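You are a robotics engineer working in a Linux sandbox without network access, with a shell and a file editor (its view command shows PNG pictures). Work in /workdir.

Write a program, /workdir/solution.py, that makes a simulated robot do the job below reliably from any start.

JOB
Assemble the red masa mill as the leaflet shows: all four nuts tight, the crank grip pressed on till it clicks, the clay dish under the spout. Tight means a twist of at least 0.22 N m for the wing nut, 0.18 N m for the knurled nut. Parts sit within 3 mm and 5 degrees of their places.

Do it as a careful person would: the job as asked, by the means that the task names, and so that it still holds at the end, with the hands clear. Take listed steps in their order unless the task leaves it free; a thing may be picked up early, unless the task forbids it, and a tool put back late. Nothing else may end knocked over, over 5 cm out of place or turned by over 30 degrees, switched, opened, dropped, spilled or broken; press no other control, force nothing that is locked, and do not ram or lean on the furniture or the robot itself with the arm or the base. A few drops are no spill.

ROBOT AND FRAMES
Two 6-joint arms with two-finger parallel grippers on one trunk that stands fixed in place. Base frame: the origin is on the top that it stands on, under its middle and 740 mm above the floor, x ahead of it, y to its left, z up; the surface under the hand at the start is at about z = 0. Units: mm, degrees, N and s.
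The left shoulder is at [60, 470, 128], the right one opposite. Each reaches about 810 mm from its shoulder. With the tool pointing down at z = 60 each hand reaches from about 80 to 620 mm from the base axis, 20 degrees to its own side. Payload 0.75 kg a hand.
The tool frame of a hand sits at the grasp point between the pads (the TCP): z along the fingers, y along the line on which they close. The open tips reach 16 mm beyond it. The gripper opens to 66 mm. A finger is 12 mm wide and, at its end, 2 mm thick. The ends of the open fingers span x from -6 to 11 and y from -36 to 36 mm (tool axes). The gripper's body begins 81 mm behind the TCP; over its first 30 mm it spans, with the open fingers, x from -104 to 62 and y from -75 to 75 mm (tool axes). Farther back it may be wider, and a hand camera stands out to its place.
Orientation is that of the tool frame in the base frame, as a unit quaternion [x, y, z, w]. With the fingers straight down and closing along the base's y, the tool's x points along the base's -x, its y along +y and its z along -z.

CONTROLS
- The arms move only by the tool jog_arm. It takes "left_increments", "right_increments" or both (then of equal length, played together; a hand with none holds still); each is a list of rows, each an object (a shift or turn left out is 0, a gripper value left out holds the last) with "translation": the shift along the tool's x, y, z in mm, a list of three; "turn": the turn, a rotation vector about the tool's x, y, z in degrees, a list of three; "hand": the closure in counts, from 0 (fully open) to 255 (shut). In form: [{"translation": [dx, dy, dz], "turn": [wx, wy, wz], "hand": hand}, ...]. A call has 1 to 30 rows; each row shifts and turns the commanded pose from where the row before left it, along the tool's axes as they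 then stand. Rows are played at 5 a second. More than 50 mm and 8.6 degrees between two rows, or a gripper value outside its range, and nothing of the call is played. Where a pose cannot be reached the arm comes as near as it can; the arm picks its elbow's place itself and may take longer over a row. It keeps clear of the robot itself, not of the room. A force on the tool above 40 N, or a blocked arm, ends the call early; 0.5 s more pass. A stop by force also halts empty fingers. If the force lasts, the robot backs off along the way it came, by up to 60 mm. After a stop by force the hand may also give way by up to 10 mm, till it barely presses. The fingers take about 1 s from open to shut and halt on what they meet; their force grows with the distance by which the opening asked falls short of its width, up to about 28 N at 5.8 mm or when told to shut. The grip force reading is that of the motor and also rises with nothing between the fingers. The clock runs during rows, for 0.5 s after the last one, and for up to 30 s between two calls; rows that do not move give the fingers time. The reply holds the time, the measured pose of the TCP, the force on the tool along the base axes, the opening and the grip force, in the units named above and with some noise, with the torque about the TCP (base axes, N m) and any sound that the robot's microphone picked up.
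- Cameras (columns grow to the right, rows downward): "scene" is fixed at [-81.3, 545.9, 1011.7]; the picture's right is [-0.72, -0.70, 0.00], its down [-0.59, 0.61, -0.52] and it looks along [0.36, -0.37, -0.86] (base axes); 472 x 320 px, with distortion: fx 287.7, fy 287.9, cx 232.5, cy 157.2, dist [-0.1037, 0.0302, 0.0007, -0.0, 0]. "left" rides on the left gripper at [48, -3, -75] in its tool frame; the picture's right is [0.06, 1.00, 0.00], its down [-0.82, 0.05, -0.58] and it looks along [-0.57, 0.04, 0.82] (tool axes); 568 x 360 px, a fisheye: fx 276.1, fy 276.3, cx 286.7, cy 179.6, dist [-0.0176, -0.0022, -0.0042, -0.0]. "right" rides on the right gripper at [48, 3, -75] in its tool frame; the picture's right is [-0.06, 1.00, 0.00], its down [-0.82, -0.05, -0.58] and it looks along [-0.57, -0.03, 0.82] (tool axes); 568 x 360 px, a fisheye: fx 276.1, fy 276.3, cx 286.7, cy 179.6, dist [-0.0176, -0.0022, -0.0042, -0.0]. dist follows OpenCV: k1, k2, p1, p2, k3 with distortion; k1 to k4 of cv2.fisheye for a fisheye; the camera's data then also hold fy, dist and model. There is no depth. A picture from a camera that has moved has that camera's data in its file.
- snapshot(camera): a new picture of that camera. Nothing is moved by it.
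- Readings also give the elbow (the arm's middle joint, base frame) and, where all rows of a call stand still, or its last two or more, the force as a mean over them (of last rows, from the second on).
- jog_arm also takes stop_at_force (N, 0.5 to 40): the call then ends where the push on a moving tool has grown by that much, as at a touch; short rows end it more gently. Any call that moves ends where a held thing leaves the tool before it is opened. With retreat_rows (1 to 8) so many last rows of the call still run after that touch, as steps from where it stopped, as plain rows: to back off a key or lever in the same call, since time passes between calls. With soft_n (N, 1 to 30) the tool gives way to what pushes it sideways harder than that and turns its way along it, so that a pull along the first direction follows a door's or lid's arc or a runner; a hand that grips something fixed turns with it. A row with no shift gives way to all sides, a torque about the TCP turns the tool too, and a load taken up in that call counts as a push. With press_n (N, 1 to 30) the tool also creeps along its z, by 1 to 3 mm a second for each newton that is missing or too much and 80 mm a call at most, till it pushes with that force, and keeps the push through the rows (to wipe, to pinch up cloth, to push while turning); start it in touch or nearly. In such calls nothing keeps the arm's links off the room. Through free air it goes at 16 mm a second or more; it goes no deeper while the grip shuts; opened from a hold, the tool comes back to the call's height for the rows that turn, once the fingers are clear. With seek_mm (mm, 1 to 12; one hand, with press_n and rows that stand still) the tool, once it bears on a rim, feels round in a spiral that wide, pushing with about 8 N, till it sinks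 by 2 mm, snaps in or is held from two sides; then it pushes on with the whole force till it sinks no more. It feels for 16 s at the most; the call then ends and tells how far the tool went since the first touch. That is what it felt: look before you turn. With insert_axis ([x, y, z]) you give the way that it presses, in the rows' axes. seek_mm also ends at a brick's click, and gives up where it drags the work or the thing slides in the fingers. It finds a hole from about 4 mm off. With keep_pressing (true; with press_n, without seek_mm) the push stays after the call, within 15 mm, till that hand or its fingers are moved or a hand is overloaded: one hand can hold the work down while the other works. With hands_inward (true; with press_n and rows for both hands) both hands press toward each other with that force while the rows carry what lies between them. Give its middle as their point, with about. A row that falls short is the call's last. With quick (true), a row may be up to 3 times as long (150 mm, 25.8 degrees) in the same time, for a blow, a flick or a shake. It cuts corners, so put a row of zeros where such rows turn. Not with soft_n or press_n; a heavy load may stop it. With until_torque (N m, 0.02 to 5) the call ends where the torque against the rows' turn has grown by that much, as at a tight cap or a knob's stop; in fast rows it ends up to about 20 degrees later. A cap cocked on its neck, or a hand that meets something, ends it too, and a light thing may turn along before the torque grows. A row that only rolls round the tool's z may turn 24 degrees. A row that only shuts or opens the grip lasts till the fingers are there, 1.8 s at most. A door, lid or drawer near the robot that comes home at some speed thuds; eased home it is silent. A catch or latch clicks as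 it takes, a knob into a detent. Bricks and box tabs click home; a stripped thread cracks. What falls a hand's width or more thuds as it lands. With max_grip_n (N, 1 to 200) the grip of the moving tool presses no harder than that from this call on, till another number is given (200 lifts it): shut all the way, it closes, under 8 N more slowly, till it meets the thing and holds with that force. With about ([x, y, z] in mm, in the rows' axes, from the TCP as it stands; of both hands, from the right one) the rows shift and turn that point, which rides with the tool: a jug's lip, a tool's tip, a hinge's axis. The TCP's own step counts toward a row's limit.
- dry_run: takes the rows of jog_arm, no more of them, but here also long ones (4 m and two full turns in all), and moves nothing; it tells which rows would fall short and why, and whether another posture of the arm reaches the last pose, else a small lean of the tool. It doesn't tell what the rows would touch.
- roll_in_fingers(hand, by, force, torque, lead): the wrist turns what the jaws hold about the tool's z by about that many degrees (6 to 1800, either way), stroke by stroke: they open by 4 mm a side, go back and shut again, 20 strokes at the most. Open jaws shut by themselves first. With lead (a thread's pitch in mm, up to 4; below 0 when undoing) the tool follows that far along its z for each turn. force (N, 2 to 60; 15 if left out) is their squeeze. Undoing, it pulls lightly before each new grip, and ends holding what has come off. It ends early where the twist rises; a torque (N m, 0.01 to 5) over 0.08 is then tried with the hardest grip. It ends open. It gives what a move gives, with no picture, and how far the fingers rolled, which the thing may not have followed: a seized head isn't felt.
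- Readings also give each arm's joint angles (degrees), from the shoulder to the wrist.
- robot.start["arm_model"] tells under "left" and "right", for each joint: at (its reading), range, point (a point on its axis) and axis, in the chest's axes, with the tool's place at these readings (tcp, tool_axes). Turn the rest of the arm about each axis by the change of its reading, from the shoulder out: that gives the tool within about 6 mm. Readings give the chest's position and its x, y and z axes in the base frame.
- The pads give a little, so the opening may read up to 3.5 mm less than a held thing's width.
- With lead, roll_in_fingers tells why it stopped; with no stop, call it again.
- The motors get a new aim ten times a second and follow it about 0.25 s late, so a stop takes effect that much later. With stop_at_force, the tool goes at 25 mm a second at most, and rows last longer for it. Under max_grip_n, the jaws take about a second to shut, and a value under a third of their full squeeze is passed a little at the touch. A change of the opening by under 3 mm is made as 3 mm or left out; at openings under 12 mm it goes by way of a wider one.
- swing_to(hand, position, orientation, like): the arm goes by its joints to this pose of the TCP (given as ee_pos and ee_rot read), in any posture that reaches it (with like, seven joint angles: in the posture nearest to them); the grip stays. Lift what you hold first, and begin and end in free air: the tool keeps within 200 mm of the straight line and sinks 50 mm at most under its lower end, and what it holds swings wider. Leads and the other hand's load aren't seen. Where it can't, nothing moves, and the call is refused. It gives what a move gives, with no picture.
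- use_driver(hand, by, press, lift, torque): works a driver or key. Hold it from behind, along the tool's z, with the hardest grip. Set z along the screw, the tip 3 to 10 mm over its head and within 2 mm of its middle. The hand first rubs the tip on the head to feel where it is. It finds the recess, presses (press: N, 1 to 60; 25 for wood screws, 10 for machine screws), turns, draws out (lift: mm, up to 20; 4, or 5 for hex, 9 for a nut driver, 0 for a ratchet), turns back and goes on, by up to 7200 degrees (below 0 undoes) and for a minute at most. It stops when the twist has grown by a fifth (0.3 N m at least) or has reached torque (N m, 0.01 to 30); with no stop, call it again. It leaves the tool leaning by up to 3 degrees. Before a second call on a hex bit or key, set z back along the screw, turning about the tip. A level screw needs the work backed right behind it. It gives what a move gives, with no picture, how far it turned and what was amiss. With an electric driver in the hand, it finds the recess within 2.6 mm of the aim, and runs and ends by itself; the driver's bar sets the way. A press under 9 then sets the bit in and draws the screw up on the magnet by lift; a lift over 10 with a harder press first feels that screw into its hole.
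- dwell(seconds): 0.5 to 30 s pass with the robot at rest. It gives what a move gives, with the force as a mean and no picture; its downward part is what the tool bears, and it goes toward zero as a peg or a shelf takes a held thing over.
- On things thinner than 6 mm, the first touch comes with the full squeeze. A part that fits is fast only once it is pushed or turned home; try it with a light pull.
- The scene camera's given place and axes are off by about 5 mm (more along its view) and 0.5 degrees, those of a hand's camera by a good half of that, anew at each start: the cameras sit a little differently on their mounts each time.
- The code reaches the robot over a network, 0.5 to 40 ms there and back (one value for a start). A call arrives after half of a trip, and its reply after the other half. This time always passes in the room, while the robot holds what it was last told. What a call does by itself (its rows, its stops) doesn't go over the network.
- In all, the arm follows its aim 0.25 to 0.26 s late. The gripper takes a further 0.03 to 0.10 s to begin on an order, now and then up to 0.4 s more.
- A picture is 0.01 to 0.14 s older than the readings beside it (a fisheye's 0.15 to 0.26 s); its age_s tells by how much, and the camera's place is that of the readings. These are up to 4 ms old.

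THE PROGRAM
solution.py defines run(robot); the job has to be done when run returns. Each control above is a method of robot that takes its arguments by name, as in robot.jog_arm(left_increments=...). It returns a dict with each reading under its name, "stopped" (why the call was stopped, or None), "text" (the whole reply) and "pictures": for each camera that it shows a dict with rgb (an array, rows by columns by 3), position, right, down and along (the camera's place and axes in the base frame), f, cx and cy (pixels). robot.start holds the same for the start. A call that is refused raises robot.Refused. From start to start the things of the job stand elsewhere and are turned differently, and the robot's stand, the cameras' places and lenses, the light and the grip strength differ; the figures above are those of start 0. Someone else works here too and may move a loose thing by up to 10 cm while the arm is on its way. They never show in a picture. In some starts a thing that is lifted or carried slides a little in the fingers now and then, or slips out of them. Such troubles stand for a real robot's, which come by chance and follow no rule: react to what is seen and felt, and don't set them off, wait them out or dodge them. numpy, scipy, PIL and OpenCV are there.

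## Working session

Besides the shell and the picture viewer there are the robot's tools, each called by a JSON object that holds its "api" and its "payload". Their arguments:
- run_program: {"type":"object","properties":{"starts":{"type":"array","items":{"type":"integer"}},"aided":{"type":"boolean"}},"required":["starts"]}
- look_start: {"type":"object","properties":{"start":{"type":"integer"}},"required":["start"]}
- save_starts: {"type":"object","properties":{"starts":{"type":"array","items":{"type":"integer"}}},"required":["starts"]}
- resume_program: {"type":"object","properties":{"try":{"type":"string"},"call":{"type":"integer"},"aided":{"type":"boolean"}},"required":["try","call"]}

Start 0 reads:
time_s: 0.0
left_ee_pos: [265.0, 118.5, 305.1]
left_ee_rot: [0.001, 1.0, 0.004, -0.003]
left_force: [0.3, 0.6, 0.9]
left_wrist_torque: [0.03, 0.02, -0.01]
left_width: 65.9
left_grasp_force: 0.0
left_joint angles: [59.7, 13.0, 0.0, 57.9, 0.0, 109.7, 59.6]
left_elbow: [123.0, 360.9, 406.9]
right_ee_pos: [271.9, -101.5, 305.3]
right_ee_rot: [0.0, 1.0, -0.004, -0.003]
right_force: [0.1, 0.2, -0.3]
right_wrist_torque: [0.01, 0.05, 0.0]
right_width: 65.9
right_grasp_force: 0.1
right_joint angles: [60.1, 17.6, 0.0, 51.1, 0.0, 111.9, 60.0]
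right_elbow: [134.0, -342.1, 396.0]
chest position: [0.0, -0.2, 128.0]
chest axes: [[1.0, 0.0, 0.0], [0.0, 1.0, 0.0], [0.0, 0.0, 1.0]]
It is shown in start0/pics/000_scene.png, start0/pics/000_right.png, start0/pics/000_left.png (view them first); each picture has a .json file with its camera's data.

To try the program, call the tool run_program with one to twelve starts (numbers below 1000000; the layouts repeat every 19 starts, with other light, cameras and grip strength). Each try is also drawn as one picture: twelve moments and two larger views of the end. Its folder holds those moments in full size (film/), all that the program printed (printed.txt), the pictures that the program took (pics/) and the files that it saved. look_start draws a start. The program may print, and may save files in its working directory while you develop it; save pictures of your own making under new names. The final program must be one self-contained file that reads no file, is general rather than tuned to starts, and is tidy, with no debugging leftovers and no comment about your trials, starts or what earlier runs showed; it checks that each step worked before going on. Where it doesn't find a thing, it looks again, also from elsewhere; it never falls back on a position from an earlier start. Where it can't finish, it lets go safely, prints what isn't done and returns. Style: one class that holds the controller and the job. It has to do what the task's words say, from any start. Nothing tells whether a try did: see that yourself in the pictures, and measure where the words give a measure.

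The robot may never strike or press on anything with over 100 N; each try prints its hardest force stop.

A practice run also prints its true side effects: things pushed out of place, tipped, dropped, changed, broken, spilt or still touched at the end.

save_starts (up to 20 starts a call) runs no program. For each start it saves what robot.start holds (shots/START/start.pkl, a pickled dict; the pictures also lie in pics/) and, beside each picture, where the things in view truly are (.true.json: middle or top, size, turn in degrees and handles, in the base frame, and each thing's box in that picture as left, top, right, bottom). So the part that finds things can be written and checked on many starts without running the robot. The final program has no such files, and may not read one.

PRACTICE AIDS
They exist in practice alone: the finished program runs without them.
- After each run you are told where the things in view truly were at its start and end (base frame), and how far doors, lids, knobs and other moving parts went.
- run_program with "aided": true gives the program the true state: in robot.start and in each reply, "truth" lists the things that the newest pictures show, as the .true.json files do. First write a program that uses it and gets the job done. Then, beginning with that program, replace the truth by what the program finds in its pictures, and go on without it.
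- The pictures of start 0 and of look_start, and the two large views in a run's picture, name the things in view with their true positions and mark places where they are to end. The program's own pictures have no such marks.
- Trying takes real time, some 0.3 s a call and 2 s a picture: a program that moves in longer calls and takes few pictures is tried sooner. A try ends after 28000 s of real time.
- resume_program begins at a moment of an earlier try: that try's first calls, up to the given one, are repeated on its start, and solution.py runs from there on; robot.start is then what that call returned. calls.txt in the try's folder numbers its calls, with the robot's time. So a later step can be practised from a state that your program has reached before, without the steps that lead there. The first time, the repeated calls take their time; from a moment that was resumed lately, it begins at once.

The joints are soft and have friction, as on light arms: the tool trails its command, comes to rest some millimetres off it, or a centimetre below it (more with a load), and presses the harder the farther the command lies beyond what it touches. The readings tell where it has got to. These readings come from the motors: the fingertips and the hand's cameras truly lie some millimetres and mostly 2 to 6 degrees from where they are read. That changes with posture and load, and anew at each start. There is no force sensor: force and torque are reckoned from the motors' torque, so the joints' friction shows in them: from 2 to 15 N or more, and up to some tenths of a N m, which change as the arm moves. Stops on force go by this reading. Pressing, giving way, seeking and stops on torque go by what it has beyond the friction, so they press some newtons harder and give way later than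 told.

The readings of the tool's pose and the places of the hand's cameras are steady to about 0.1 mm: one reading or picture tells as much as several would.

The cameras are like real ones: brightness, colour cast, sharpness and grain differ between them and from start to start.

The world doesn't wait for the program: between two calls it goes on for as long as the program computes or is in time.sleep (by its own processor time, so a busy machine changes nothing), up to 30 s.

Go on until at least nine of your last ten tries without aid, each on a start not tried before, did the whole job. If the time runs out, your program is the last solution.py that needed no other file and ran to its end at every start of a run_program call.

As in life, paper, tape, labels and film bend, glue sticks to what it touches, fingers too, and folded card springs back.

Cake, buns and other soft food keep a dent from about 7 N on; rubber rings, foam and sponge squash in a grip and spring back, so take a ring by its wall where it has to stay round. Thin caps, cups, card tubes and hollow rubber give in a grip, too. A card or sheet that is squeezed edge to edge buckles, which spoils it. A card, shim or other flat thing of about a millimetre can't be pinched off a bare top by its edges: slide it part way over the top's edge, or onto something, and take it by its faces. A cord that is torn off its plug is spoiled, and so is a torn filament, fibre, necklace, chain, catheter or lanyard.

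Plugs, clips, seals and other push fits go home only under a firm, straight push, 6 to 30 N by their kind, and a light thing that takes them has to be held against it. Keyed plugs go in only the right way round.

```bash
cd /workdir; ls -laR . | head -50; cat start0/pics/*.json; nproc; free -g; python3 -c "import cv2, scipy, numpy, sys; print(cv2.__version__, scipy.__version__, numpy.__version__, sys.version)"
```

```text
.:
total 16
drwxr-xr-x  4 agent agent 4096 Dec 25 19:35 .
drwxr-xr-x 22 root  root  4096 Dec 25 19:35 ..
drwxr-xr-x  2 agent agent 4096 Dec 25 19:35 pics
drwxr-xr-x  3 agent agent 4096 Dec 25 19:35 start0

./pics:
total 8
drwxr-xr-x 2 agent agent 4096 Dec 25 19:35 .
drwxr-xr-x 4 agent agent 4096 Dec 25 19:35 ..

./start0:
total 12
drwxr-xr-x 3 agent agent 4096 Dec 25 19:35 .
drwxr-xr-x 4 agent agent 4096 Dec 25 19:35 ..
drwxr-xr-x 2 agent agent 4096 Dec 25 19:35 pics

./start0/pics:
total 844
drwxr-xr-x 2 agent agent   4096 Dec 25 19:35 .
drwxr-xr-x 3 agent agent   4096 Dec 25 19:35 ..
-rw-r--r-- 1 agent agent    270 Jan  1  1970 000_left.json
-rw-r--r-- 1 agent agent 320133 Jan  1  1970 000_left.png
-rw-r--r-- 1 agent agent    272 Jan  1  1970 000_right.json
-rw-r--r-- 1 agent agent 298510 Jan  1  1970 000_right.png
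-rw-r--r-- 1 agent agent    272 Jan  1  1970 000_scene.json
-rw-r--r-- 1 agent agent 220128 Jan  1  1970 000_scene.png
{"position": [217.6, 115.2, 381.0], "right": [-0.057, 0.9983, 0.0111], "down": [0.8194, 0.0404, 0.5718], "along": [0.5704, 0.0417, -0.8203], "f": 276.1, "cx": 286.7, "cy": 179.6, "fy": 276.3, "dist": [-0.0176, -0.0022, -0.0042, -0.0], "model": "fisheye", "age_s": 0.178}{"position": [224.8, -99.1, 380.2], "right": [0.061, 0.9981, -0.0078], "down": [0.8188, -0.0455, 0.5722], "along": [0.5708, -0.0413, -0.8201], "f": 276.1, "cx": 286.7, "cy": 179.6, "fy": 276.3, "dist": [-0.0176, -0.0022, -0.0042, -0.0], "model": "fisheye", "age_s": 0.211}{"position": [-81.3, 545.9, 1011.7], "right": [-0.7188, -0.6952, 0.0], "down": [-0.5947, 0.6148, -0.518], "along": [0.3601, -0.3723, -0.8554], "f": 287.7, "cx": 232.5, "cy": 157.2, "fy": 287.9, "dist": [-0.1037, 0.0302, 0.0007, -0.0, 0], "model": "radial", "age_s": 0.091}2
               total        used        free      shared  buff/cache   available
Mem:               3           0           3           0           0           3
Swap:              0           0           0
4.12.0 1.16.1 2.3.5 3.13.15 (main, Aug  5 2026, 12:25:43) [GCC 15.3.0]
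```

View /workdir/start0/pics/000_scene.png

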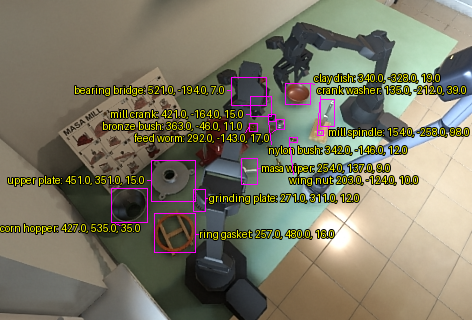

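View /workdir/start0/pics/000_right.png

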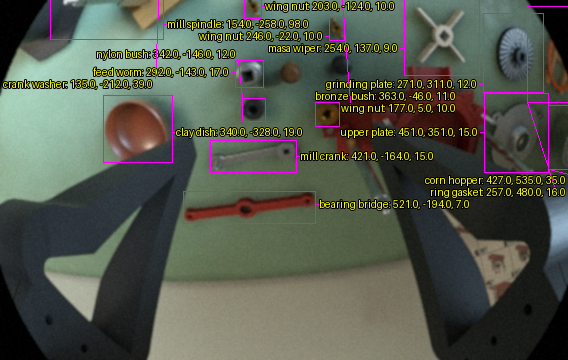

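View /workdir/start0/pics/000_left.png

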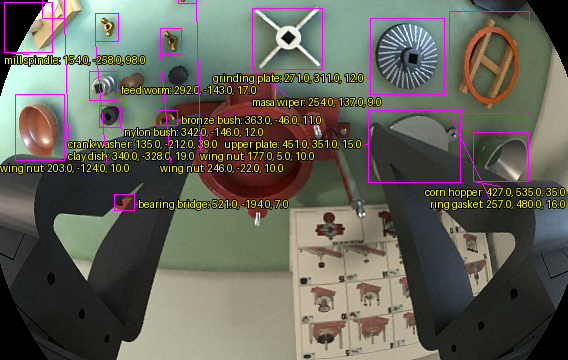

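{"api": "save_starts", "payload": {"starts": [0,1,2,3,4,5,6,7,8,9,10,11,12,13,14,15,16,17,18]}}

```text
shots/0: start.pkl, pics/000_scene.true.json, pics/000_right.true.json, pics/000_left.true.json
shots/1: start.pkl, pics/000_scene.true.json, pics/000_right.true.json, pics/000_left.true.json
shots/2: start.pkl, pics/000_scene.true.json, pics/000_right.true.json, pics/000_left.true.json
shots/3: start.pkl, pics/000_scene.true.json, pics/000_right.true.json, pics/000_left.true.json
shots/4: start.pkl, pics/000_scene.true.json, pics/000_right.true.json, pics/000_left.true.json
shots/5: start.pkl, pics/000_scene.true.json, pics/000_right.true.json, pics/000_left.true.json
shots/6: start.pkl, pics/000_scene.true.json, pics/000_right.true.json, pics/000_left.true.json
shots/7: start.pkl, pics/000_scene.true.json, pics/000_right.true.json, pics/000_left.true.json
shots/8: start.pkl, pics/000_scene.true.json, pics/000_right.true.json, pics/000_left.true.json
shots/9: start.pkl, pics/000_scene.true.json, pics/000_right.true.json, pics/000_left.true.json
shots/10: start.pkl, pics/000_scene.true.json, pics/000_right.true.json, pics/000_left.true.json
shots/11: start.pkl, pics/000_scene.true.json, pics/000_right.true.json, pics/000_left.true.json
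shots/12: start.pkl, pics/000_scene.true.json, pics/000_right.true.json, pics/000_left.true.json
shots/13: start.pkl, pics/000_scene.true.json, pics/000_right.true.json, pics/000_left.true.json
shots/14: start.pkl, pics/000_scene.true.json, pics/000_right.true.json, pics/000_left.true.json
shots/15: start.pkl, pics/000_scene.true.json, pics/000_right.true.json, pics/000_left.true.json
shots/16: start.pkl, pics/000_scene.true.json, pics/000_right.true.json, pics/000_left.true.json
shots/17: start.pkl, pics/000_scene.true.json, pics/000_right.true.json, pics/000_left.true.json
shots/18: start.pkl, pics/000_scene.true.json, pics/000_right.true.json, pics/000_left.true.json
```

{"api": "look_start", "payload": {"start": 1}}

```text
time_s: 0.0
left_ee_pos: [265.8, 116.1, 304.6]
left_ee_rot: [0.001, 1.0, 0.005, -0.004]
left_force: [0.5, 0.7, -0.3]
left_wrist_torque: [-0.04, 0.02, -0.02]
left_width: 66.0
left_grasp_force: 0.1
left_joint angles: [59.8, 13.6, 0.0, 57.2, 0.1, 109.9, 59.6]
left_elbow: [125.0, 359.1, 406.1]
right_ee_pos: [281.6, -71.2, 303.6]
right_ee_rot: [0.0, 1.0, -0.006, -0.004]
right_force: [0.7, 2.0, -0.4]
right_wrist_torque: [0.04, -0.05, 0.0]
right_width: 66.0
right_grasp_force: 0.0
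right_joint angles: [60.9, 27.8, 0.0, 34.8, 0.0, 118.2, 60.9]
right_elbow: [154.0, -301.0, 365.0]
chest position: [-0.1, 0.1, 127.9]
chest axes: [[1.0, 0.0, 0.0], [0.0, 1.0, 0.0], [0.0, 0.0, 1.0]]
pictures: runs/002_start1/pics/000_scene.png, runs/002_start1/pics/000_right.png, runs/002_start1/pics/000_left.png
```

```bash
cd /workdir; ls -R shots/0 runs; for c in scene left right; do echo $c; cat shots/0/pics/000_$c.true.json; echo; done; python3 -c "
import pickle
d=pickle.load(open('shots/0/start.pkl','rb'))
for k,v in d.items():
    if k!='pictures': print(k,repr(v))
for k,v in d['pictures'].items(): print(k,{a:(b if a!='rgb' else b.shape) for a,b in v.items()})
"
```

```text
runs:
002_start1

runs/002_start1:
pics

runs/002_start1/pics:
000_left.json
000_left.png
000_right.json
000_right.png
000_scene.json
000_scene.png

shots/0:
pics
start.pkl

shots/0/pics:
000_left.json
000_left.png
000_left.true.json
000_right.json
000_right.png
000_right.true.json
000_scene.json
000_scene.png
000_scene.true.json
scene
{"time_s": 0.0, "things": [{"name": "bronze bush", "centre": [363.0, -46.0, 11.0], "size": [32.0, 30.0, 22.0], "yaw": -81.0, "tilt": 0, "foot_top_z": [0.0, 22.0], "box": [249, 123, 257, 131]}, {"name": "mill spindle", "centre": [154.0, -258.0, 98.0], "size": [14.0, 14.0, 182.0], "yaw": -68.0, "tilt": 0, "foot_top_z": [7.0, 189.0], "box": [320, 99, 334, 126]}, {"name": "masa wiper", "centre": [254.0, 137.0, 9.0], "size": [112.0, 112.0, 18.0], "yaw": -43.0, "tilt": 0, "foot_top_z": [0.0, 18.0], "box": [241, 158, 257, 184]}, {"name": "grinding plate", "centre": [271.0, 311.0, 12.0], "size": [100.0, 100.0, 24.0], "yaw": -93.0, "tilt": 0, "foot_top_z": [0.0, 24.0], "box": [193, 189, 205, 211]}, {"name": "corn hopper", "centre": [427.0, 535.0, 35.0], "size": [125.0, 125.0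, 70.0], "yaw": -90.0, "tilt": 0, "foot_top_z": [0.0, 70.0], "box": [111, 188, 147, 222]}, {"name": "feed worm", "centre": [292.0, -143.0, 17.0], "size": [34.0, 34.0, 34.0], "yaw": -89.0, "tilt": 0, "foot_top_z": [0.0, 34.0], "box": [276, 119, 284, 129]}, {"name": "ring gasket", "centre": [257.0, 480.0, 16.0], "size": [139.0, 139.0, 4.0], "yaw": -107.0, "tilt": 0, "foot_top_z": [14.0, 18.0], "box": [154, 213, 195, 252]}, {"name": "upper plate", "centre": [451.0, 351.0, 15.0], "size": [174.0, 173.0, 30.0], "yaw": -90.0, "tilt": 0, "foot_top_z": [0.0, 30.0], "box": [151, 160, 195, 201]}, {"name": "bearing bridge", "centre": [521.0, -194.0, 7.0], "size": [240.0, 36.0, 14.0], "yaw": -88.0, "tilt": 0, "foot_top_z": [0.0, 14.0], "box": [231, 77, 266, 105]}, {"name": "nylon bush", "centre": [342.0, -146.0, 12.0], "size": [30.0, 29.0, 24.0], "yaw": -78.0, "tilt": 0, "foot_top_z": [0.0, 24.0], "box": [268, 114, 275, 121]}, {"name": "mill crank", "centre": [421.0, -164.0, 15.0], "size": [137.0, 28.0, 30.0], "yaw": -86.0, "tilt": 0, "foot_top_z": [0.0, 30.0], "box": [250, 96, 271, 116]}, {"name": "crank washer", "centre": [135.0, -212.0, 39.0], "size": [24.0, 24.0, 3.0], "yaw": -68.0, "tilt": 0, "foot_top_z": [37.0, 40.0], "box": [317, 130, 323, 135]}, {"name": "clay dish", "centre": [340.0, -328.0, 19.0], "size": [110.0, 107.0, 39.0], "yaw": -102.0, "tilt": 0, "foot_top_z": [0.0, 39.0], "box": [285, 83, 310, 104]}, {"name": "wing nut", "centre": [246.0, -22.0, 10.0], "size": [34.0, 14.0, 19.0], "yaw": 20.0, "tilt": 0, "foot_top_z": [0.0, 19.0]}, {"name": "wing nut", "centre": [177.0, 5.0, 10.0], "size": [34.0, 14.0, 19.0], "yaw": -16.0, "tilt": 0, "foot_top_z": [0.0, 19.0]}, {"name": "wing nut", "centre": [203.0, -124.0, 10.0], "size": [34.0, 14.0, 19.0], "yaw": 19.0, "tilt": 0, "foot_top_z":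 [0.0, 19.0], "box": [289, 137, 297, 142]}]}
left
{"time_s": 0.0, "things": [{"name": "bronze bush", "centre": [363.0, -46.0, 11.0], "size": [32.0, 30.0, 22.0], "yaw": -81.0, "tilt": 0, "foot_top_z": [0.0, 22.0], "box": [155, 110, 177, 125]}, {"name": "mill spindle", "centre": [154.0, -258.0, 98.0], "size": [14.0, 14.0, 182.0], "yaw": -68.0, "tilt": 0, "foot_top_z": [7.0, 189.0], "box": [4, 2, 52, 52]}, {"name": "masa wiper", "centre": [254.0, 137.0, 9.0], "size": [112.0, 112.0, 18.0], "yaw": -43.0, "tilt": 0, "foot_top_z": [0.0, 18.0], "box": [252, 8, 322, 69]}, {"name": "grinding plate", "centre": [271.0, 311.0, 12.0], "size": [100.0, 100.0, 24.0], "yaw": -93.0, "tilt": 0, "foot_top_z": [0.0, 24.0], "box": [370, 18, 444, 94]}, {"name": "corn hopper", "centre": [427.0, 535.0, 35.0], "size": [125.0, 125.0, 70.0], "yaw": -90.0, "tilt": 0, "foot_top_z": [0.0, 70.0], "box": [473, 132, 528, 181]}, {"name": "feed worm", "centre": [292.0, -143.0, 17.0], "size": [34.0, 34.0, 34.0], "yaw": -89.0, "tilt": 0, "foot_top_z": [0.0, 34.0], "box": [89, 71, 117, 100]}, {"name": "ring gasket", "centre": [257.0, 480.0, 16.0], "size": [139.0, 139.0, 4.0], "yaw": -107.0, "tilt": 0, "foot_top_z": [14.0, 18.0], "box": [449, 11, 529, 113]}, {"name": "upper plate", "centre": [451.0, 351.0, 15.0], "size": [174.0, 173.0, 30.0], "yaw": -90.0, "tilt": 0, "foot_top_z": [0.0, 30.0], "box": [368, 110, 460, 182]}, {"name": "bearing bridge", "centre": [521.0, -194.0, 7.0], "size": [240.0, 36.0, 14.0], "yaw": -88.0, "tilt": 0, "foot_top_z": [0.0, 14.0], "box": [114, 194, 134, 210]}, {"name": "nylon bush", "centre": [342.0, -146.0, 12.0], "size": [30.0, 29.0, 24.0], "yaw": -78.0, "tilt": 0, "foot_top_z": [0.0, 24.0], "box": [99, 105, 120, 127]}, {"name": "mill crank", "centre": [421.0, -164.0, 15.0], "size":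 [137.0, 28.0, 30.0], "yaw": -86.0, "tilt": 0, "foot_top_z": [0.0, 30.0]}, {"name": "crank washer", "centre": [135.0, -212.0, 39.0], "size": [24.0, 24.0, 3.0], "yaw": -68.0, "tilt": 0, "foot_top_z": [37.0, 40.0], "box": [42, -8, 64, 18]}, {"name": "clay dish", "centre": [340.0, -328.0, 19.0], "size": [110.0, 107.0, 39.0], "yaw": -102.0, "tilt": 0, "foot_top_z": [0.0, 39.0], "box": [15, 94, 64, 160]}, {"name": "wing nut", "centre": [246.0, -22.0, 10.0], "size": [34.0, 14.0, 19.0], "yaw": 20.0, "tilt": 0, "foot_top_z": [0.0, 19.0], "box": [160, 28, 181, 54]}, {"name": "wing nut", "centre": [177.0, 5.0, 10.0], "size": [34.0, 14.0, 19.0], "yaw": -16.0, "tilt": 0, "foot_top_z": [0.0, 19.0], "box": [178, -23, 196, 3]}, {"name": "wing nut", "centre": [203.0, -124.0, 10.0], "size": [34.0, 14.0, 19.0], "yaw": 19.0, "tilt": 0, "foot_top_z": [0.0, 19.0], "box": [95, 13, 118, 41]}]}
right
{"time_s": 0.0, "things": [{"name": "bronze bush", "centre": [363.0, -46.0, 11.0], "size": [32.0, 30.0, 22.0], "yaw": -81.0, "tilt": 0, "foot_top_z": [0.0, 22.0], "box": [315, 102, 339, 126]}, {"name": "mill spindle", "centre": [154.0, -258.0, 98.0], "size": [14.0, 14.0, 182.0], "yaw": -68.0, "tilt": 0, "foot_top_z": [7.0, 189.0], "box": [50, -38, 163, 39]}, {"name": "masa wiper", "centre": [254.0, 137.0, 9.0], "size": [112.0, 112.0, 18.0], "yaw": -43.0, "tilt": 0, "foot_top_z": [0.0, 18.0], "box": [404, -4, 479, 75]}, {"name": "grinding plate", "centre": [271.0, 311.0, 12.0], "size": [100.0, 100.0, 24.0], "yaw": -93.0, "tilt": 0, "foot_top_z": [0.0, 24.0], "box": [483, 13, 543, 92]}, {"name": "corn hopper", "centre": [427.0, 535.0, 35.0], "size": [125.0, 125.0, 70.0], "yaw": -90.0, "tilt": 0, "foot_top_z": [0.0, 70.0], "box": [548, 105, 589, 169]}, {"name": "feed worm", "centre": [292.0, -143.0, 17.0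], "size": [34.0, 34.0, 34.0], "yaw": -89.0, "tilt": 0, "foot_top_z": [0.0, 34.0], "box": [235, 60, 263, 87]}, {"name": "ring gasket", "centre": [257.0, 480.0, 16.0], "size": [139.0, 139.0, 4.0], "yaw": -107.0, "tilt": 0, "foot_top_z": [14.0, 18.0], "box": [527, 6, 582, 102]}, {"name": "upper plate", "centre": [451.0, 351.0, 15.0], "size": [174.0, 173.0, 30.0], "yaw": -90.0, "tilt": 0, "foot_top_z": [0.0, 30.0], "box": [484, 93, 548, 172]}, {"name": "bearing bridge", "centre": [521.0, -194.0, 7.0], "size": [240.0, 36.0, 14.0], "yaw": -88.0, "tilt": 0, "foot_top_z": [0.0, 14.0], "box": [183, 191, 315, 223]}, {"name": "nylon bush", "centre": [342.0, -146.0, 12.0], "size": [30.0, 29.0, 24.0], "yaw": -78.0, "tilt": 0, "foot_top_z": [0.0, 24.0], "box": [242, 98, 265, 121]}, {"name": "mill crank", "centre": [421.0, -164.0, 15.0], "size": [137.0, 28.0, 30.0], "yaw": -86.0, "tilt": 0, "foot_top_z": [0.0, 30.0], "box": [210, 140, 296, 172]}, {"name": "crank washer", "centre": [135.0, -212.0, 39.0], "size": [24.0, 24.0, 3.0], "yaw": -68.0, "tilt": 0, "foot_top_z": [37.0, 40.0], "box": [159, -38, 184, -15]}, {"name": "clay dish", "centre": [340.0, -328.0, 19.0], "size": [110.0, 107.0, 39.0], "yaw": -102.0, "tilt": 0, "foot_top_z": [0.0, 39.0], "box": [103, 95, 172, 162]}, {"name": "wing nut", "centre": [246.0, -22.0, 10.0], "size": [34.0, 14.0, 19.0], "yaw": 20.0, "tilt": 0, "foot_top_z": [0.0, 19.0], "box": [329, 17, 344, 40]}, {"name": "wing nut", "centre": [177.0, 5.0, 10.0], "size": [34.0, 14.0, 19.0], "yaw": -16.0, "tilt": 0, "foot_top_z": [0.0, 19.0], "box": [341, -34, 359, -9]}, {"name": "wing nut", "centre": [203.0, -124.0, 10.0], "size": [34.0, 14.0, 19.0], "yaw": 19.0, "tilt": 0, "foot_top_z": [0.0, 19.0], "box": [244, -6, 261, 18]}]}
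stopped None
text 'time_s: 0.0\nleft_ee_pos: [265.0, 118.5, 305.1]\nleft_ee_rot: [0.001, 1.0, 0.004, -0.003]\nleft_force: [0.3, 0.6, 0.9]\nleft_wrist_torque: [0.03, 0.02, -0.01]\nleft_width: 65.9\nleft_grasp_force: 0.0\nleft_joint angles: [59.7, 13.0, 0.0, 57.9, 0.0, 109.7, 59.6]\nleft_elbow: [123.0, 360.9, 406.9]\nright_ee_pos: [271.9, -101.5, 305.3]\nright_ee_rot: [0.0, 1.0, -0.004, -0.003]\nright_force: [0.1, 0.2, -0.3]\nright_wrist_torque: [0.01, 0.05, 0.0]\nright_width: 65.9\nright_grasp_force: 0.1\nright_joint angles: [60.1, 17.6, 0.0, 51.1, 0.0, 111.9, 60.0]\nright_elbow: [134.0, -342.1, 396.0]\nchest position: [0.0, -0.2, 128.0]\nchest axes: [[1.0, 0.0, 0.0], [0.0, 1.0, 0.0], [0.0, 0.0, 1.0]]'
time_s 0.0
left_ee_pos [265.0, 118.5, 305.1]
left_ee_rot [0.001, 1.0, 0.004, -0.003]
left_force [0.3, 0.6, 0.9]
left_wrist_torque [0.03, 0.02, -0.01]
left_width 65.9
left_grasp_force 0.0
left_joint angles [59.7, 13.0, 0.0, 57.9, 0.0, 109.7, 59.6]
left_elbow [123.0, 360.9, 406.9]
right_ee_pos [271.9, -101.5, 305.3]
right_ee_rot [0.0, 1.0, -0.004, -0.003]
right_force [0.1, 0.2, -0.3]
right_wrist_torque [0.01, 0.05, 0.0]
right_width 65.9
right_grasp_force 0.1
right_joint angles [60.1, 17.6, 0.0, 51.1, 0.0, 111.9, 60.0]
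right_elbow [134.0, -342.1, 396.0]
chest position [0.0, -0.2, 128.0]
chest axes [[1.0, 0.0, 0.0], [0.0, 1.0, 0.0], [0.0, 0.0, 1.0]]
arm_model {'left': {'at': [59.75, 13.02, 0.0, 57.94, 0.01, 109.66, 59.63], 'range': [[-175.0, 175.0], [-104.0, 70.0], [0.0, 0.0], [2.0, 178.0], [-175.0, 175.0], [-105.0, 126.0], [-175.0, 175.0]], 'point': [[60.0, 470.0, -48.0], [60.0, 470.0, 0.0], [60.0, 470.0, 0.0], [123.3, 361.5, 278.9], [218.6, 198.2, 344.1], [266.2, 116.5, 376.8], [265.6, 117.5, 272.0]], 'axis': [[0.0, 0.0, -1.0], [0.8638, 0.5038, 0.0], [0.0, 0.0, 0.0], [0.8638, 0.5038, 0.0], [-0.4763, 0.8165, -0.3262], [0.8638, 0.5038, -0.0001], [0.0056, -0.0093, 0.9999]], 'slides': [False, False, False, False, False, False, False], 'tcp': [265.1, 118.4, 177.0], 'tool_axes': [[-1.0, 0.0012, 0.0048], [0.0012, 1.0, 0.0093], [-0.0048, 0.0093, -0.9999]]}, 'right': {'at': [60.13, 17.63, 0.0, 51.06, -0.01, 111.92, 60.04], 'range': [[-175.0, 175.0], [-104.0, 70.0], [0.0, 0.0], [2.0, 178.0], [-175.0, 175.0], [-105.0, 126.0], [-175.0, 175.0]], 'point': [[60.0, -470.0, -48.0], [60.0, -470.0, 0.0], [60.0, -470.0, 0.0], [133.5, -342.0, 267.9], [226.3, -180.4, 340.6], [272.7, -99.6, 376.9], [272.2, -100.6, 272.2]], 'axis': [[0.0, 0.0, 1.0], [-0.8671, 0.4981, 0.0], [0.0, 0.0, 0.0], [-0.8671, 0.4981, 0.0], [0.464, 0.8079, 0.3634], [-0.8671, 0.4981, -0.0001], [-0.0052, -0.0092, -0.9999]], 'slides': [False, False, False, False, False, False, False], 'tcp': [271.8, -101.5, 177.2], 'tool_axes': [[-1.0, -0.0006, 0.0044], [-0.0006, 1.0, -0.0092], [-0.0044, -0.0092, -0.9999]]}}
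scene {'position': array([ -81.3,  545.9, 1011.7]), 'right': array([-0.7188, -0.6952,  0.    ]), 'down': array([-0.5947,  0.6148, -0.518 ]), 'along': array([ 0.3601, -0.3723, -0.8554]), 'f': 287.7, 'cx': 232.5, 'cy': 157.2, 'fy': 287.9, 'dist': array([-0.1037,  0.0302,  0.0007, -0.    ,  0.    ]), 'model': 'radial', 'age_s': 0.091, 'rgb': (320, 472, 3)}
right {'position': array([224.8, -99.1, 380.2]), 'right': array([ 0.061 ,  0.9981, -0.0078]), 'down': array([ 0.8188, -0.0455,  0.5722]), 'along': array([ 0.5708, -0.0413, -0.8201]), 'f': 276.1, 'cx': 286.7, 'cy': 179.6, 'fy': 276.3, 'dist': array([-0.0176, -0.0022, -0.0042, -0.    ]), 'model': 'fisheye', 'age_s': 0.211, 'rgb': (360, 568, 3)}
left {'position': array([217.6, 115.2, 381. ]), 'right': array([-0.057 ,  0.9983,  0.0111]), 'down': array([0.8194, 0.0404, 0.5718]), 'along': array([ 0.5704,  0.0417, -0.8203]), 'f': 276.1, 'cx': 286.7, 'cy': 179.6, 'fy': 276.3, 'dist': array([-0.0176, -0.0022, -0.0042, -0.    ]), 'model': 'fisheye', 'age_s': 0.178, 'rgb': (360, 568, 3)}
```

View /workdir/runs/002_start1/pics/000_scene.png

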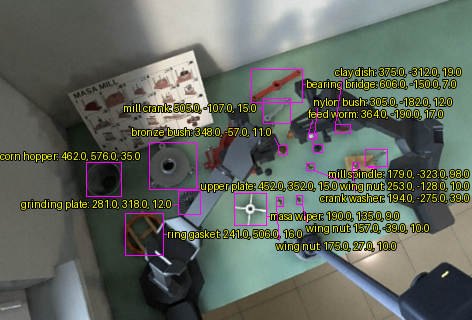

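```bash
cd /workdir; mkdir -p v tools; cat > tools/up.py <<'E'
import sys, cv2
# usage: up.py src dst scale [x0 y0 x1 y1]
im=cv2.imread(sys.argv[1]); s=float(sys.argv[3])
if len(sys.argv)>4:
    x0,y0,x1,y1=map(int,sys.argv[4:8]); im=im[y0:y1,x0:x1]
cv2.imwrite(sys.argv[2],cv2.resize(im,None,fx=s,fy=s,interpolation=cv2.INTER_CUBIC))
E
python3 tools/up.py shots/0/pics/000_scene.png v/a.png 3; python3 tools/up.py shots/0/pics/000_left.png v/b.png 2.5;  python3 tools/up.py shots/0/pics/000_right.png v/c.png 2.5
```

```text
(no output)
```

View /workdir/v/a.png

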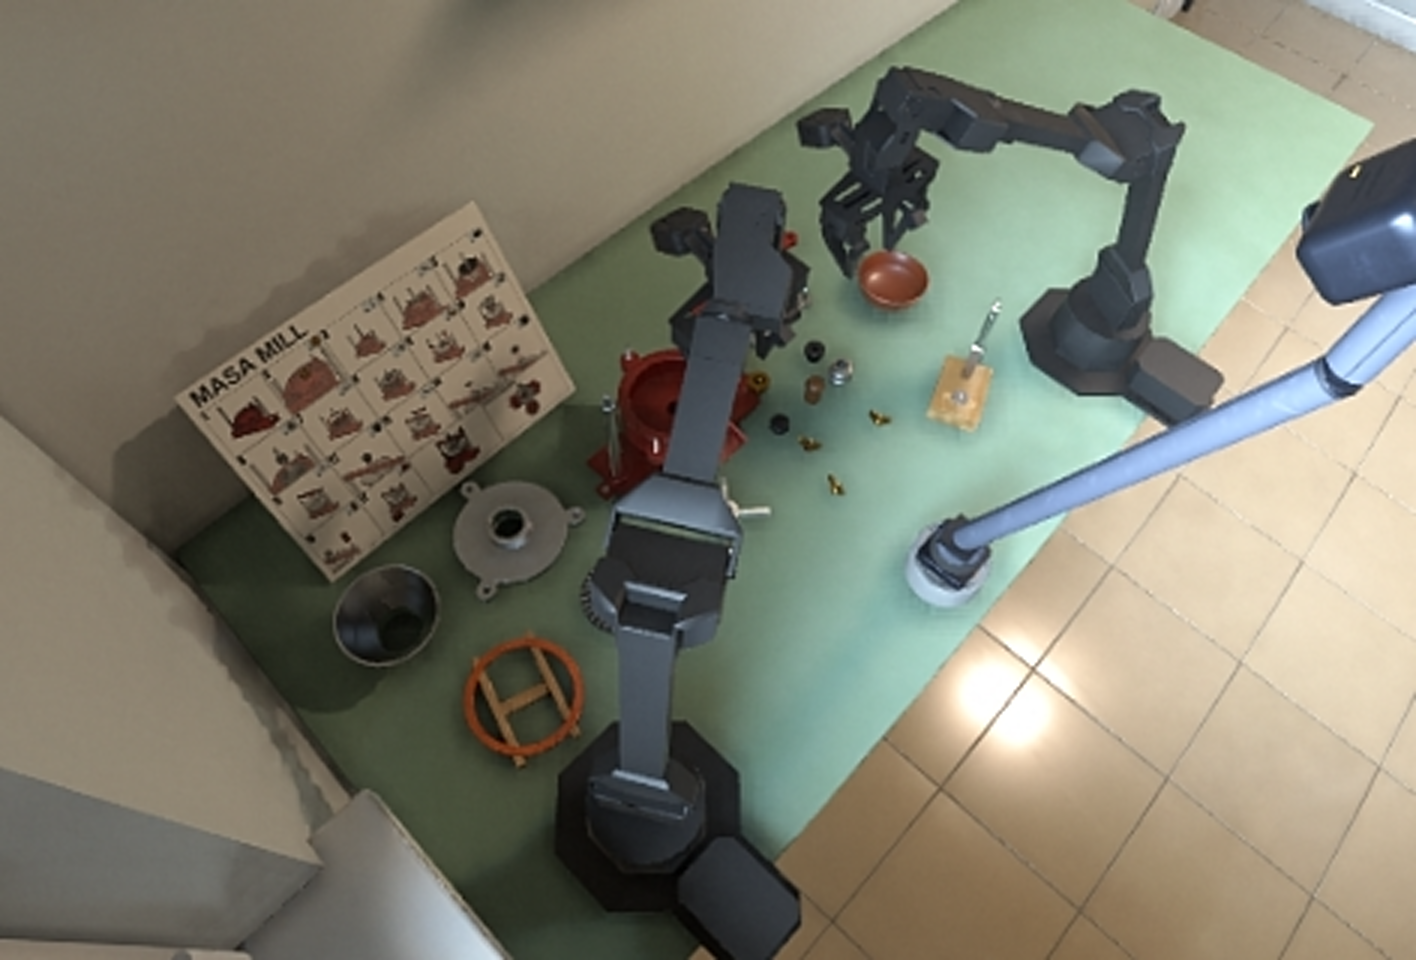

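View /workdir/v/b.png

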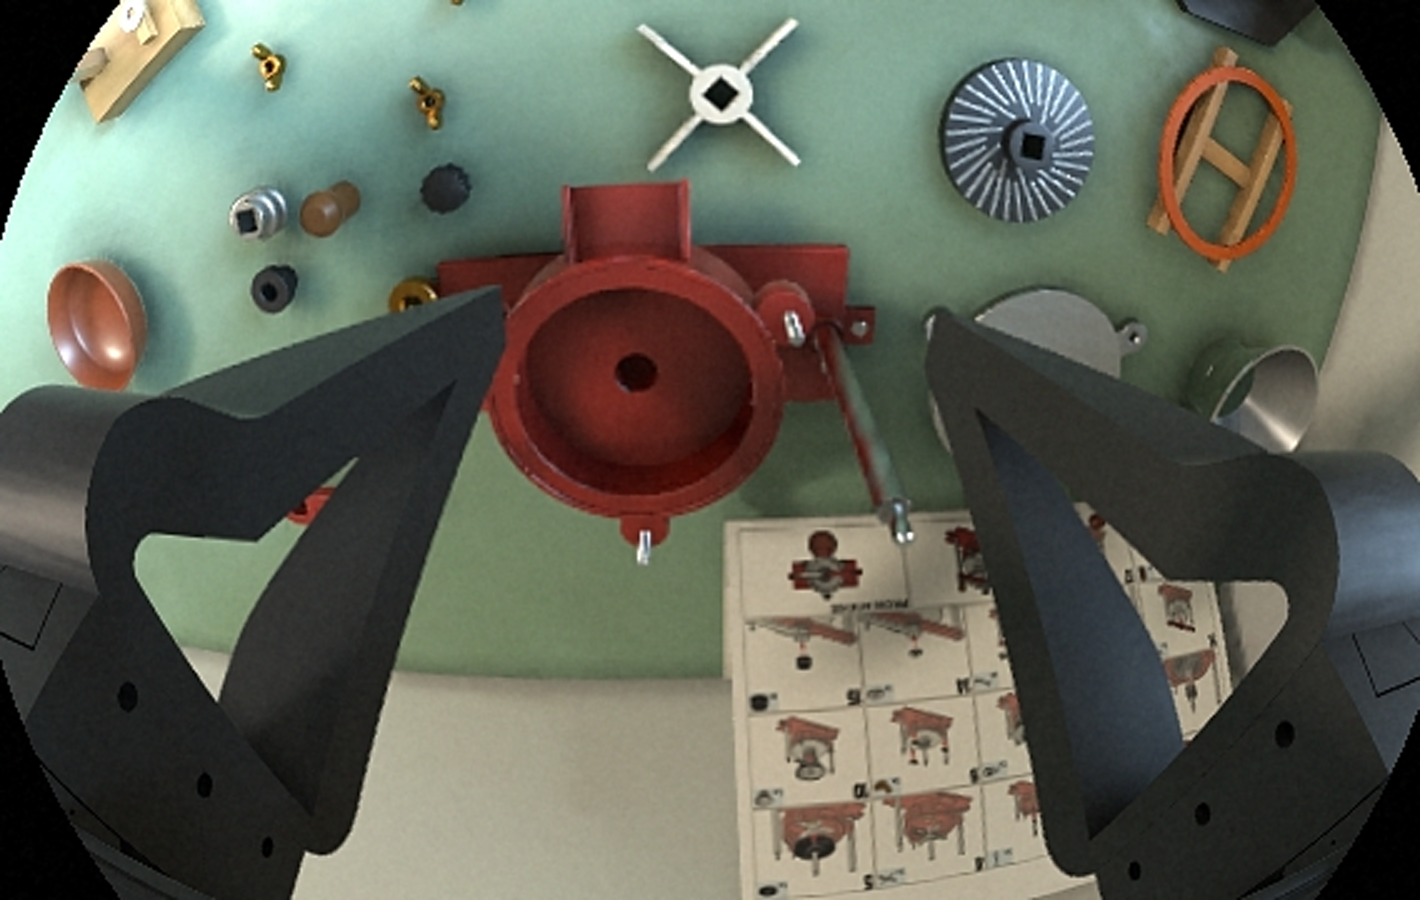

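View /workdir/v/c.png

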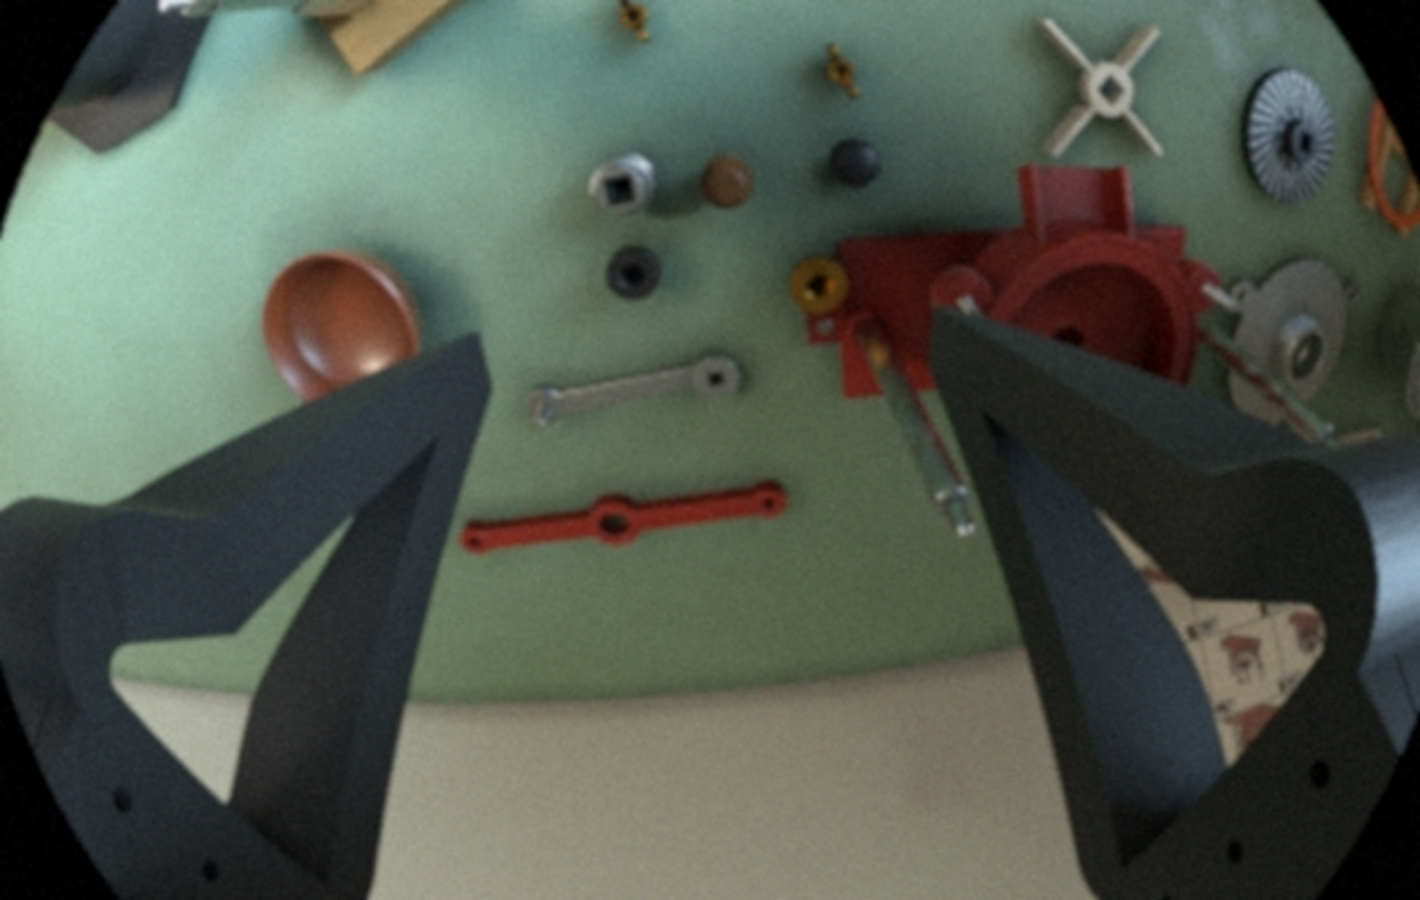

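```bash
cd /workdir; cat > tools/mont.py <<'E'
import sys, cv2, numpy as np
# usage: mont.py dst cols scale files...
dst=sys.argv[1]; cols=int(sys.argv[2]); s=float(sys.argv[3]); fs=sys.argv[4:]
ims=[]
for f in fs:
    im=cv2.imread(f); im=cv2.resize(im,None,fx=s,fy=s,interpolation=cv2.INTER_CUBIC if s>1 else cv2.INTER_AREA)
    cv2.putText(im,'/'.join(f.split('/')[-3:]).replace('pics/','').replace('.png',''),(4,14),0,0.5,(0,255,255),1)
    ims.append(im)
h=max(i.shape[0] for i in ims); w=max(i.shape[1] for i in ims)
rows=(len(ims)+cols-1)//cols
out=np.zeros((rows*h,cols*w,3),np.uint8)
for k,i in enumerate(ims): out[(k//cols)*h:(k//cols)*h+i.shape[0],(k%cols)*w:(k%cols)*w+i.shape[1]]=i
cv2.imwrite(dst,out)
E
python3 tools/mont.py v/a.png 4 1 $(for i in $(seq 1 12); do echo shots/$i/pics/000_scene.png; done); python3 tools/mont.py v/b.png 3 1 $(for i in $(seq 1 12); do echo shots/$i/pics/000_left.png; done)
python3 - <<'E'
import json,collections,numpy as np
D=collections.defaultdict(list)
for s in range(19):
    seen={}
    for c in ['scene','left','right']:
        for t in json.load(open(f'/workdir/shots/{s}/pics/000_{c}.true.json'))['things']:
            seen[(t['name'],tuple(t['centre']))]=t
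    for (n,c),t in seen.items(): D[n].append((s,c,t['yaw'],t['size'],t['foot_top_z']))
for n,v in D.items():
    a=np.array([x[1]+(x[2],) for x in v]); print(n,len(v),'min',a.min(0),'max',a.max(0),set((tuple(x[3]),tuple(x[4])) for x in v))
E
```

```text
bronze bush 19 min [ 177. -118.   11. -120.] max [363.  49.  11. -62.] {((32.0, 30.0, 22.0), (0.0, 22.0))}
mill spindle 19 min [ 130. -332.   98. -123.] max [ 275. -199.   98.  -56.] {((14.0, 14.0, 182.0), (7.0, 189.0))}
masa wiper 19 min [187. 124.   9. -75.] max [288. 181.   9. -13.] {((112.0, 112.0, 18.0), (0.0, 18.0))}
grinding plate 19 min [ 206.  310.   12. -109.] max [296. 335.  12. -74.] {((100.0, 100.0, 24.0), (0.0, 24.0))}
corn hopper 19 min [ 427.  522.   35. -106.] max [466. 585.  35. -63.] {((125.0, 125.0, 70.0), (0.0, 70.0))}
feed worm 19 min [ 167. -200.   17. -117.] max [367. -12.  17. -51.] {((34.0, 34.0, 34.0), (0.0, 34.0))}
ring gasket 19 min [ 241.  478.   16. -116.] max [264. 516.  16. -67.] {((139.0, 139.0, 4.0), (14.0, 18.0))}
upper plate 19 min [446. 337.  15. -92.] max [452. 368.  15. -89.] {((174.0, 173.0, 30.0), (0.0, 30.0))}
bearing bridge 19 min [ 496. -251.    7. -111.] max [623. -84.   7. -64.] {((240.0, 36.0, 14.0), (0.0, 14.0))}
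nylon bush 19 min [ 192. -231.   12. -121.] max [369. -92.  12. -63.] {((30.0, 29.0, 24.0), (0.0, 24.0))}
mill crank 19 min [ 415. -172.   15. -125.] max [505.  -6.  15. -60.] {((137.0, 28.0, 30.0), (0.0, 30.0))}
crank washer 19 min [ 115. -288.   39. -123.] max [ 283. -151.   39.  -56.] {((24.0, 24.0, 3.0), (37.0, 40.0))}
clay dish 19 min [ 282. -344.   19. -126.] max [ 402. -288.   19.  -73.] {((110.0, 107.0, 39.0), (0.0, 39.0))}
wing nut 57 min [  90. -190.   10.  -59.] max [363.  79.  10.  49.] {((34.0, 14.0, 19.0), (0.0, 19.0))}
```

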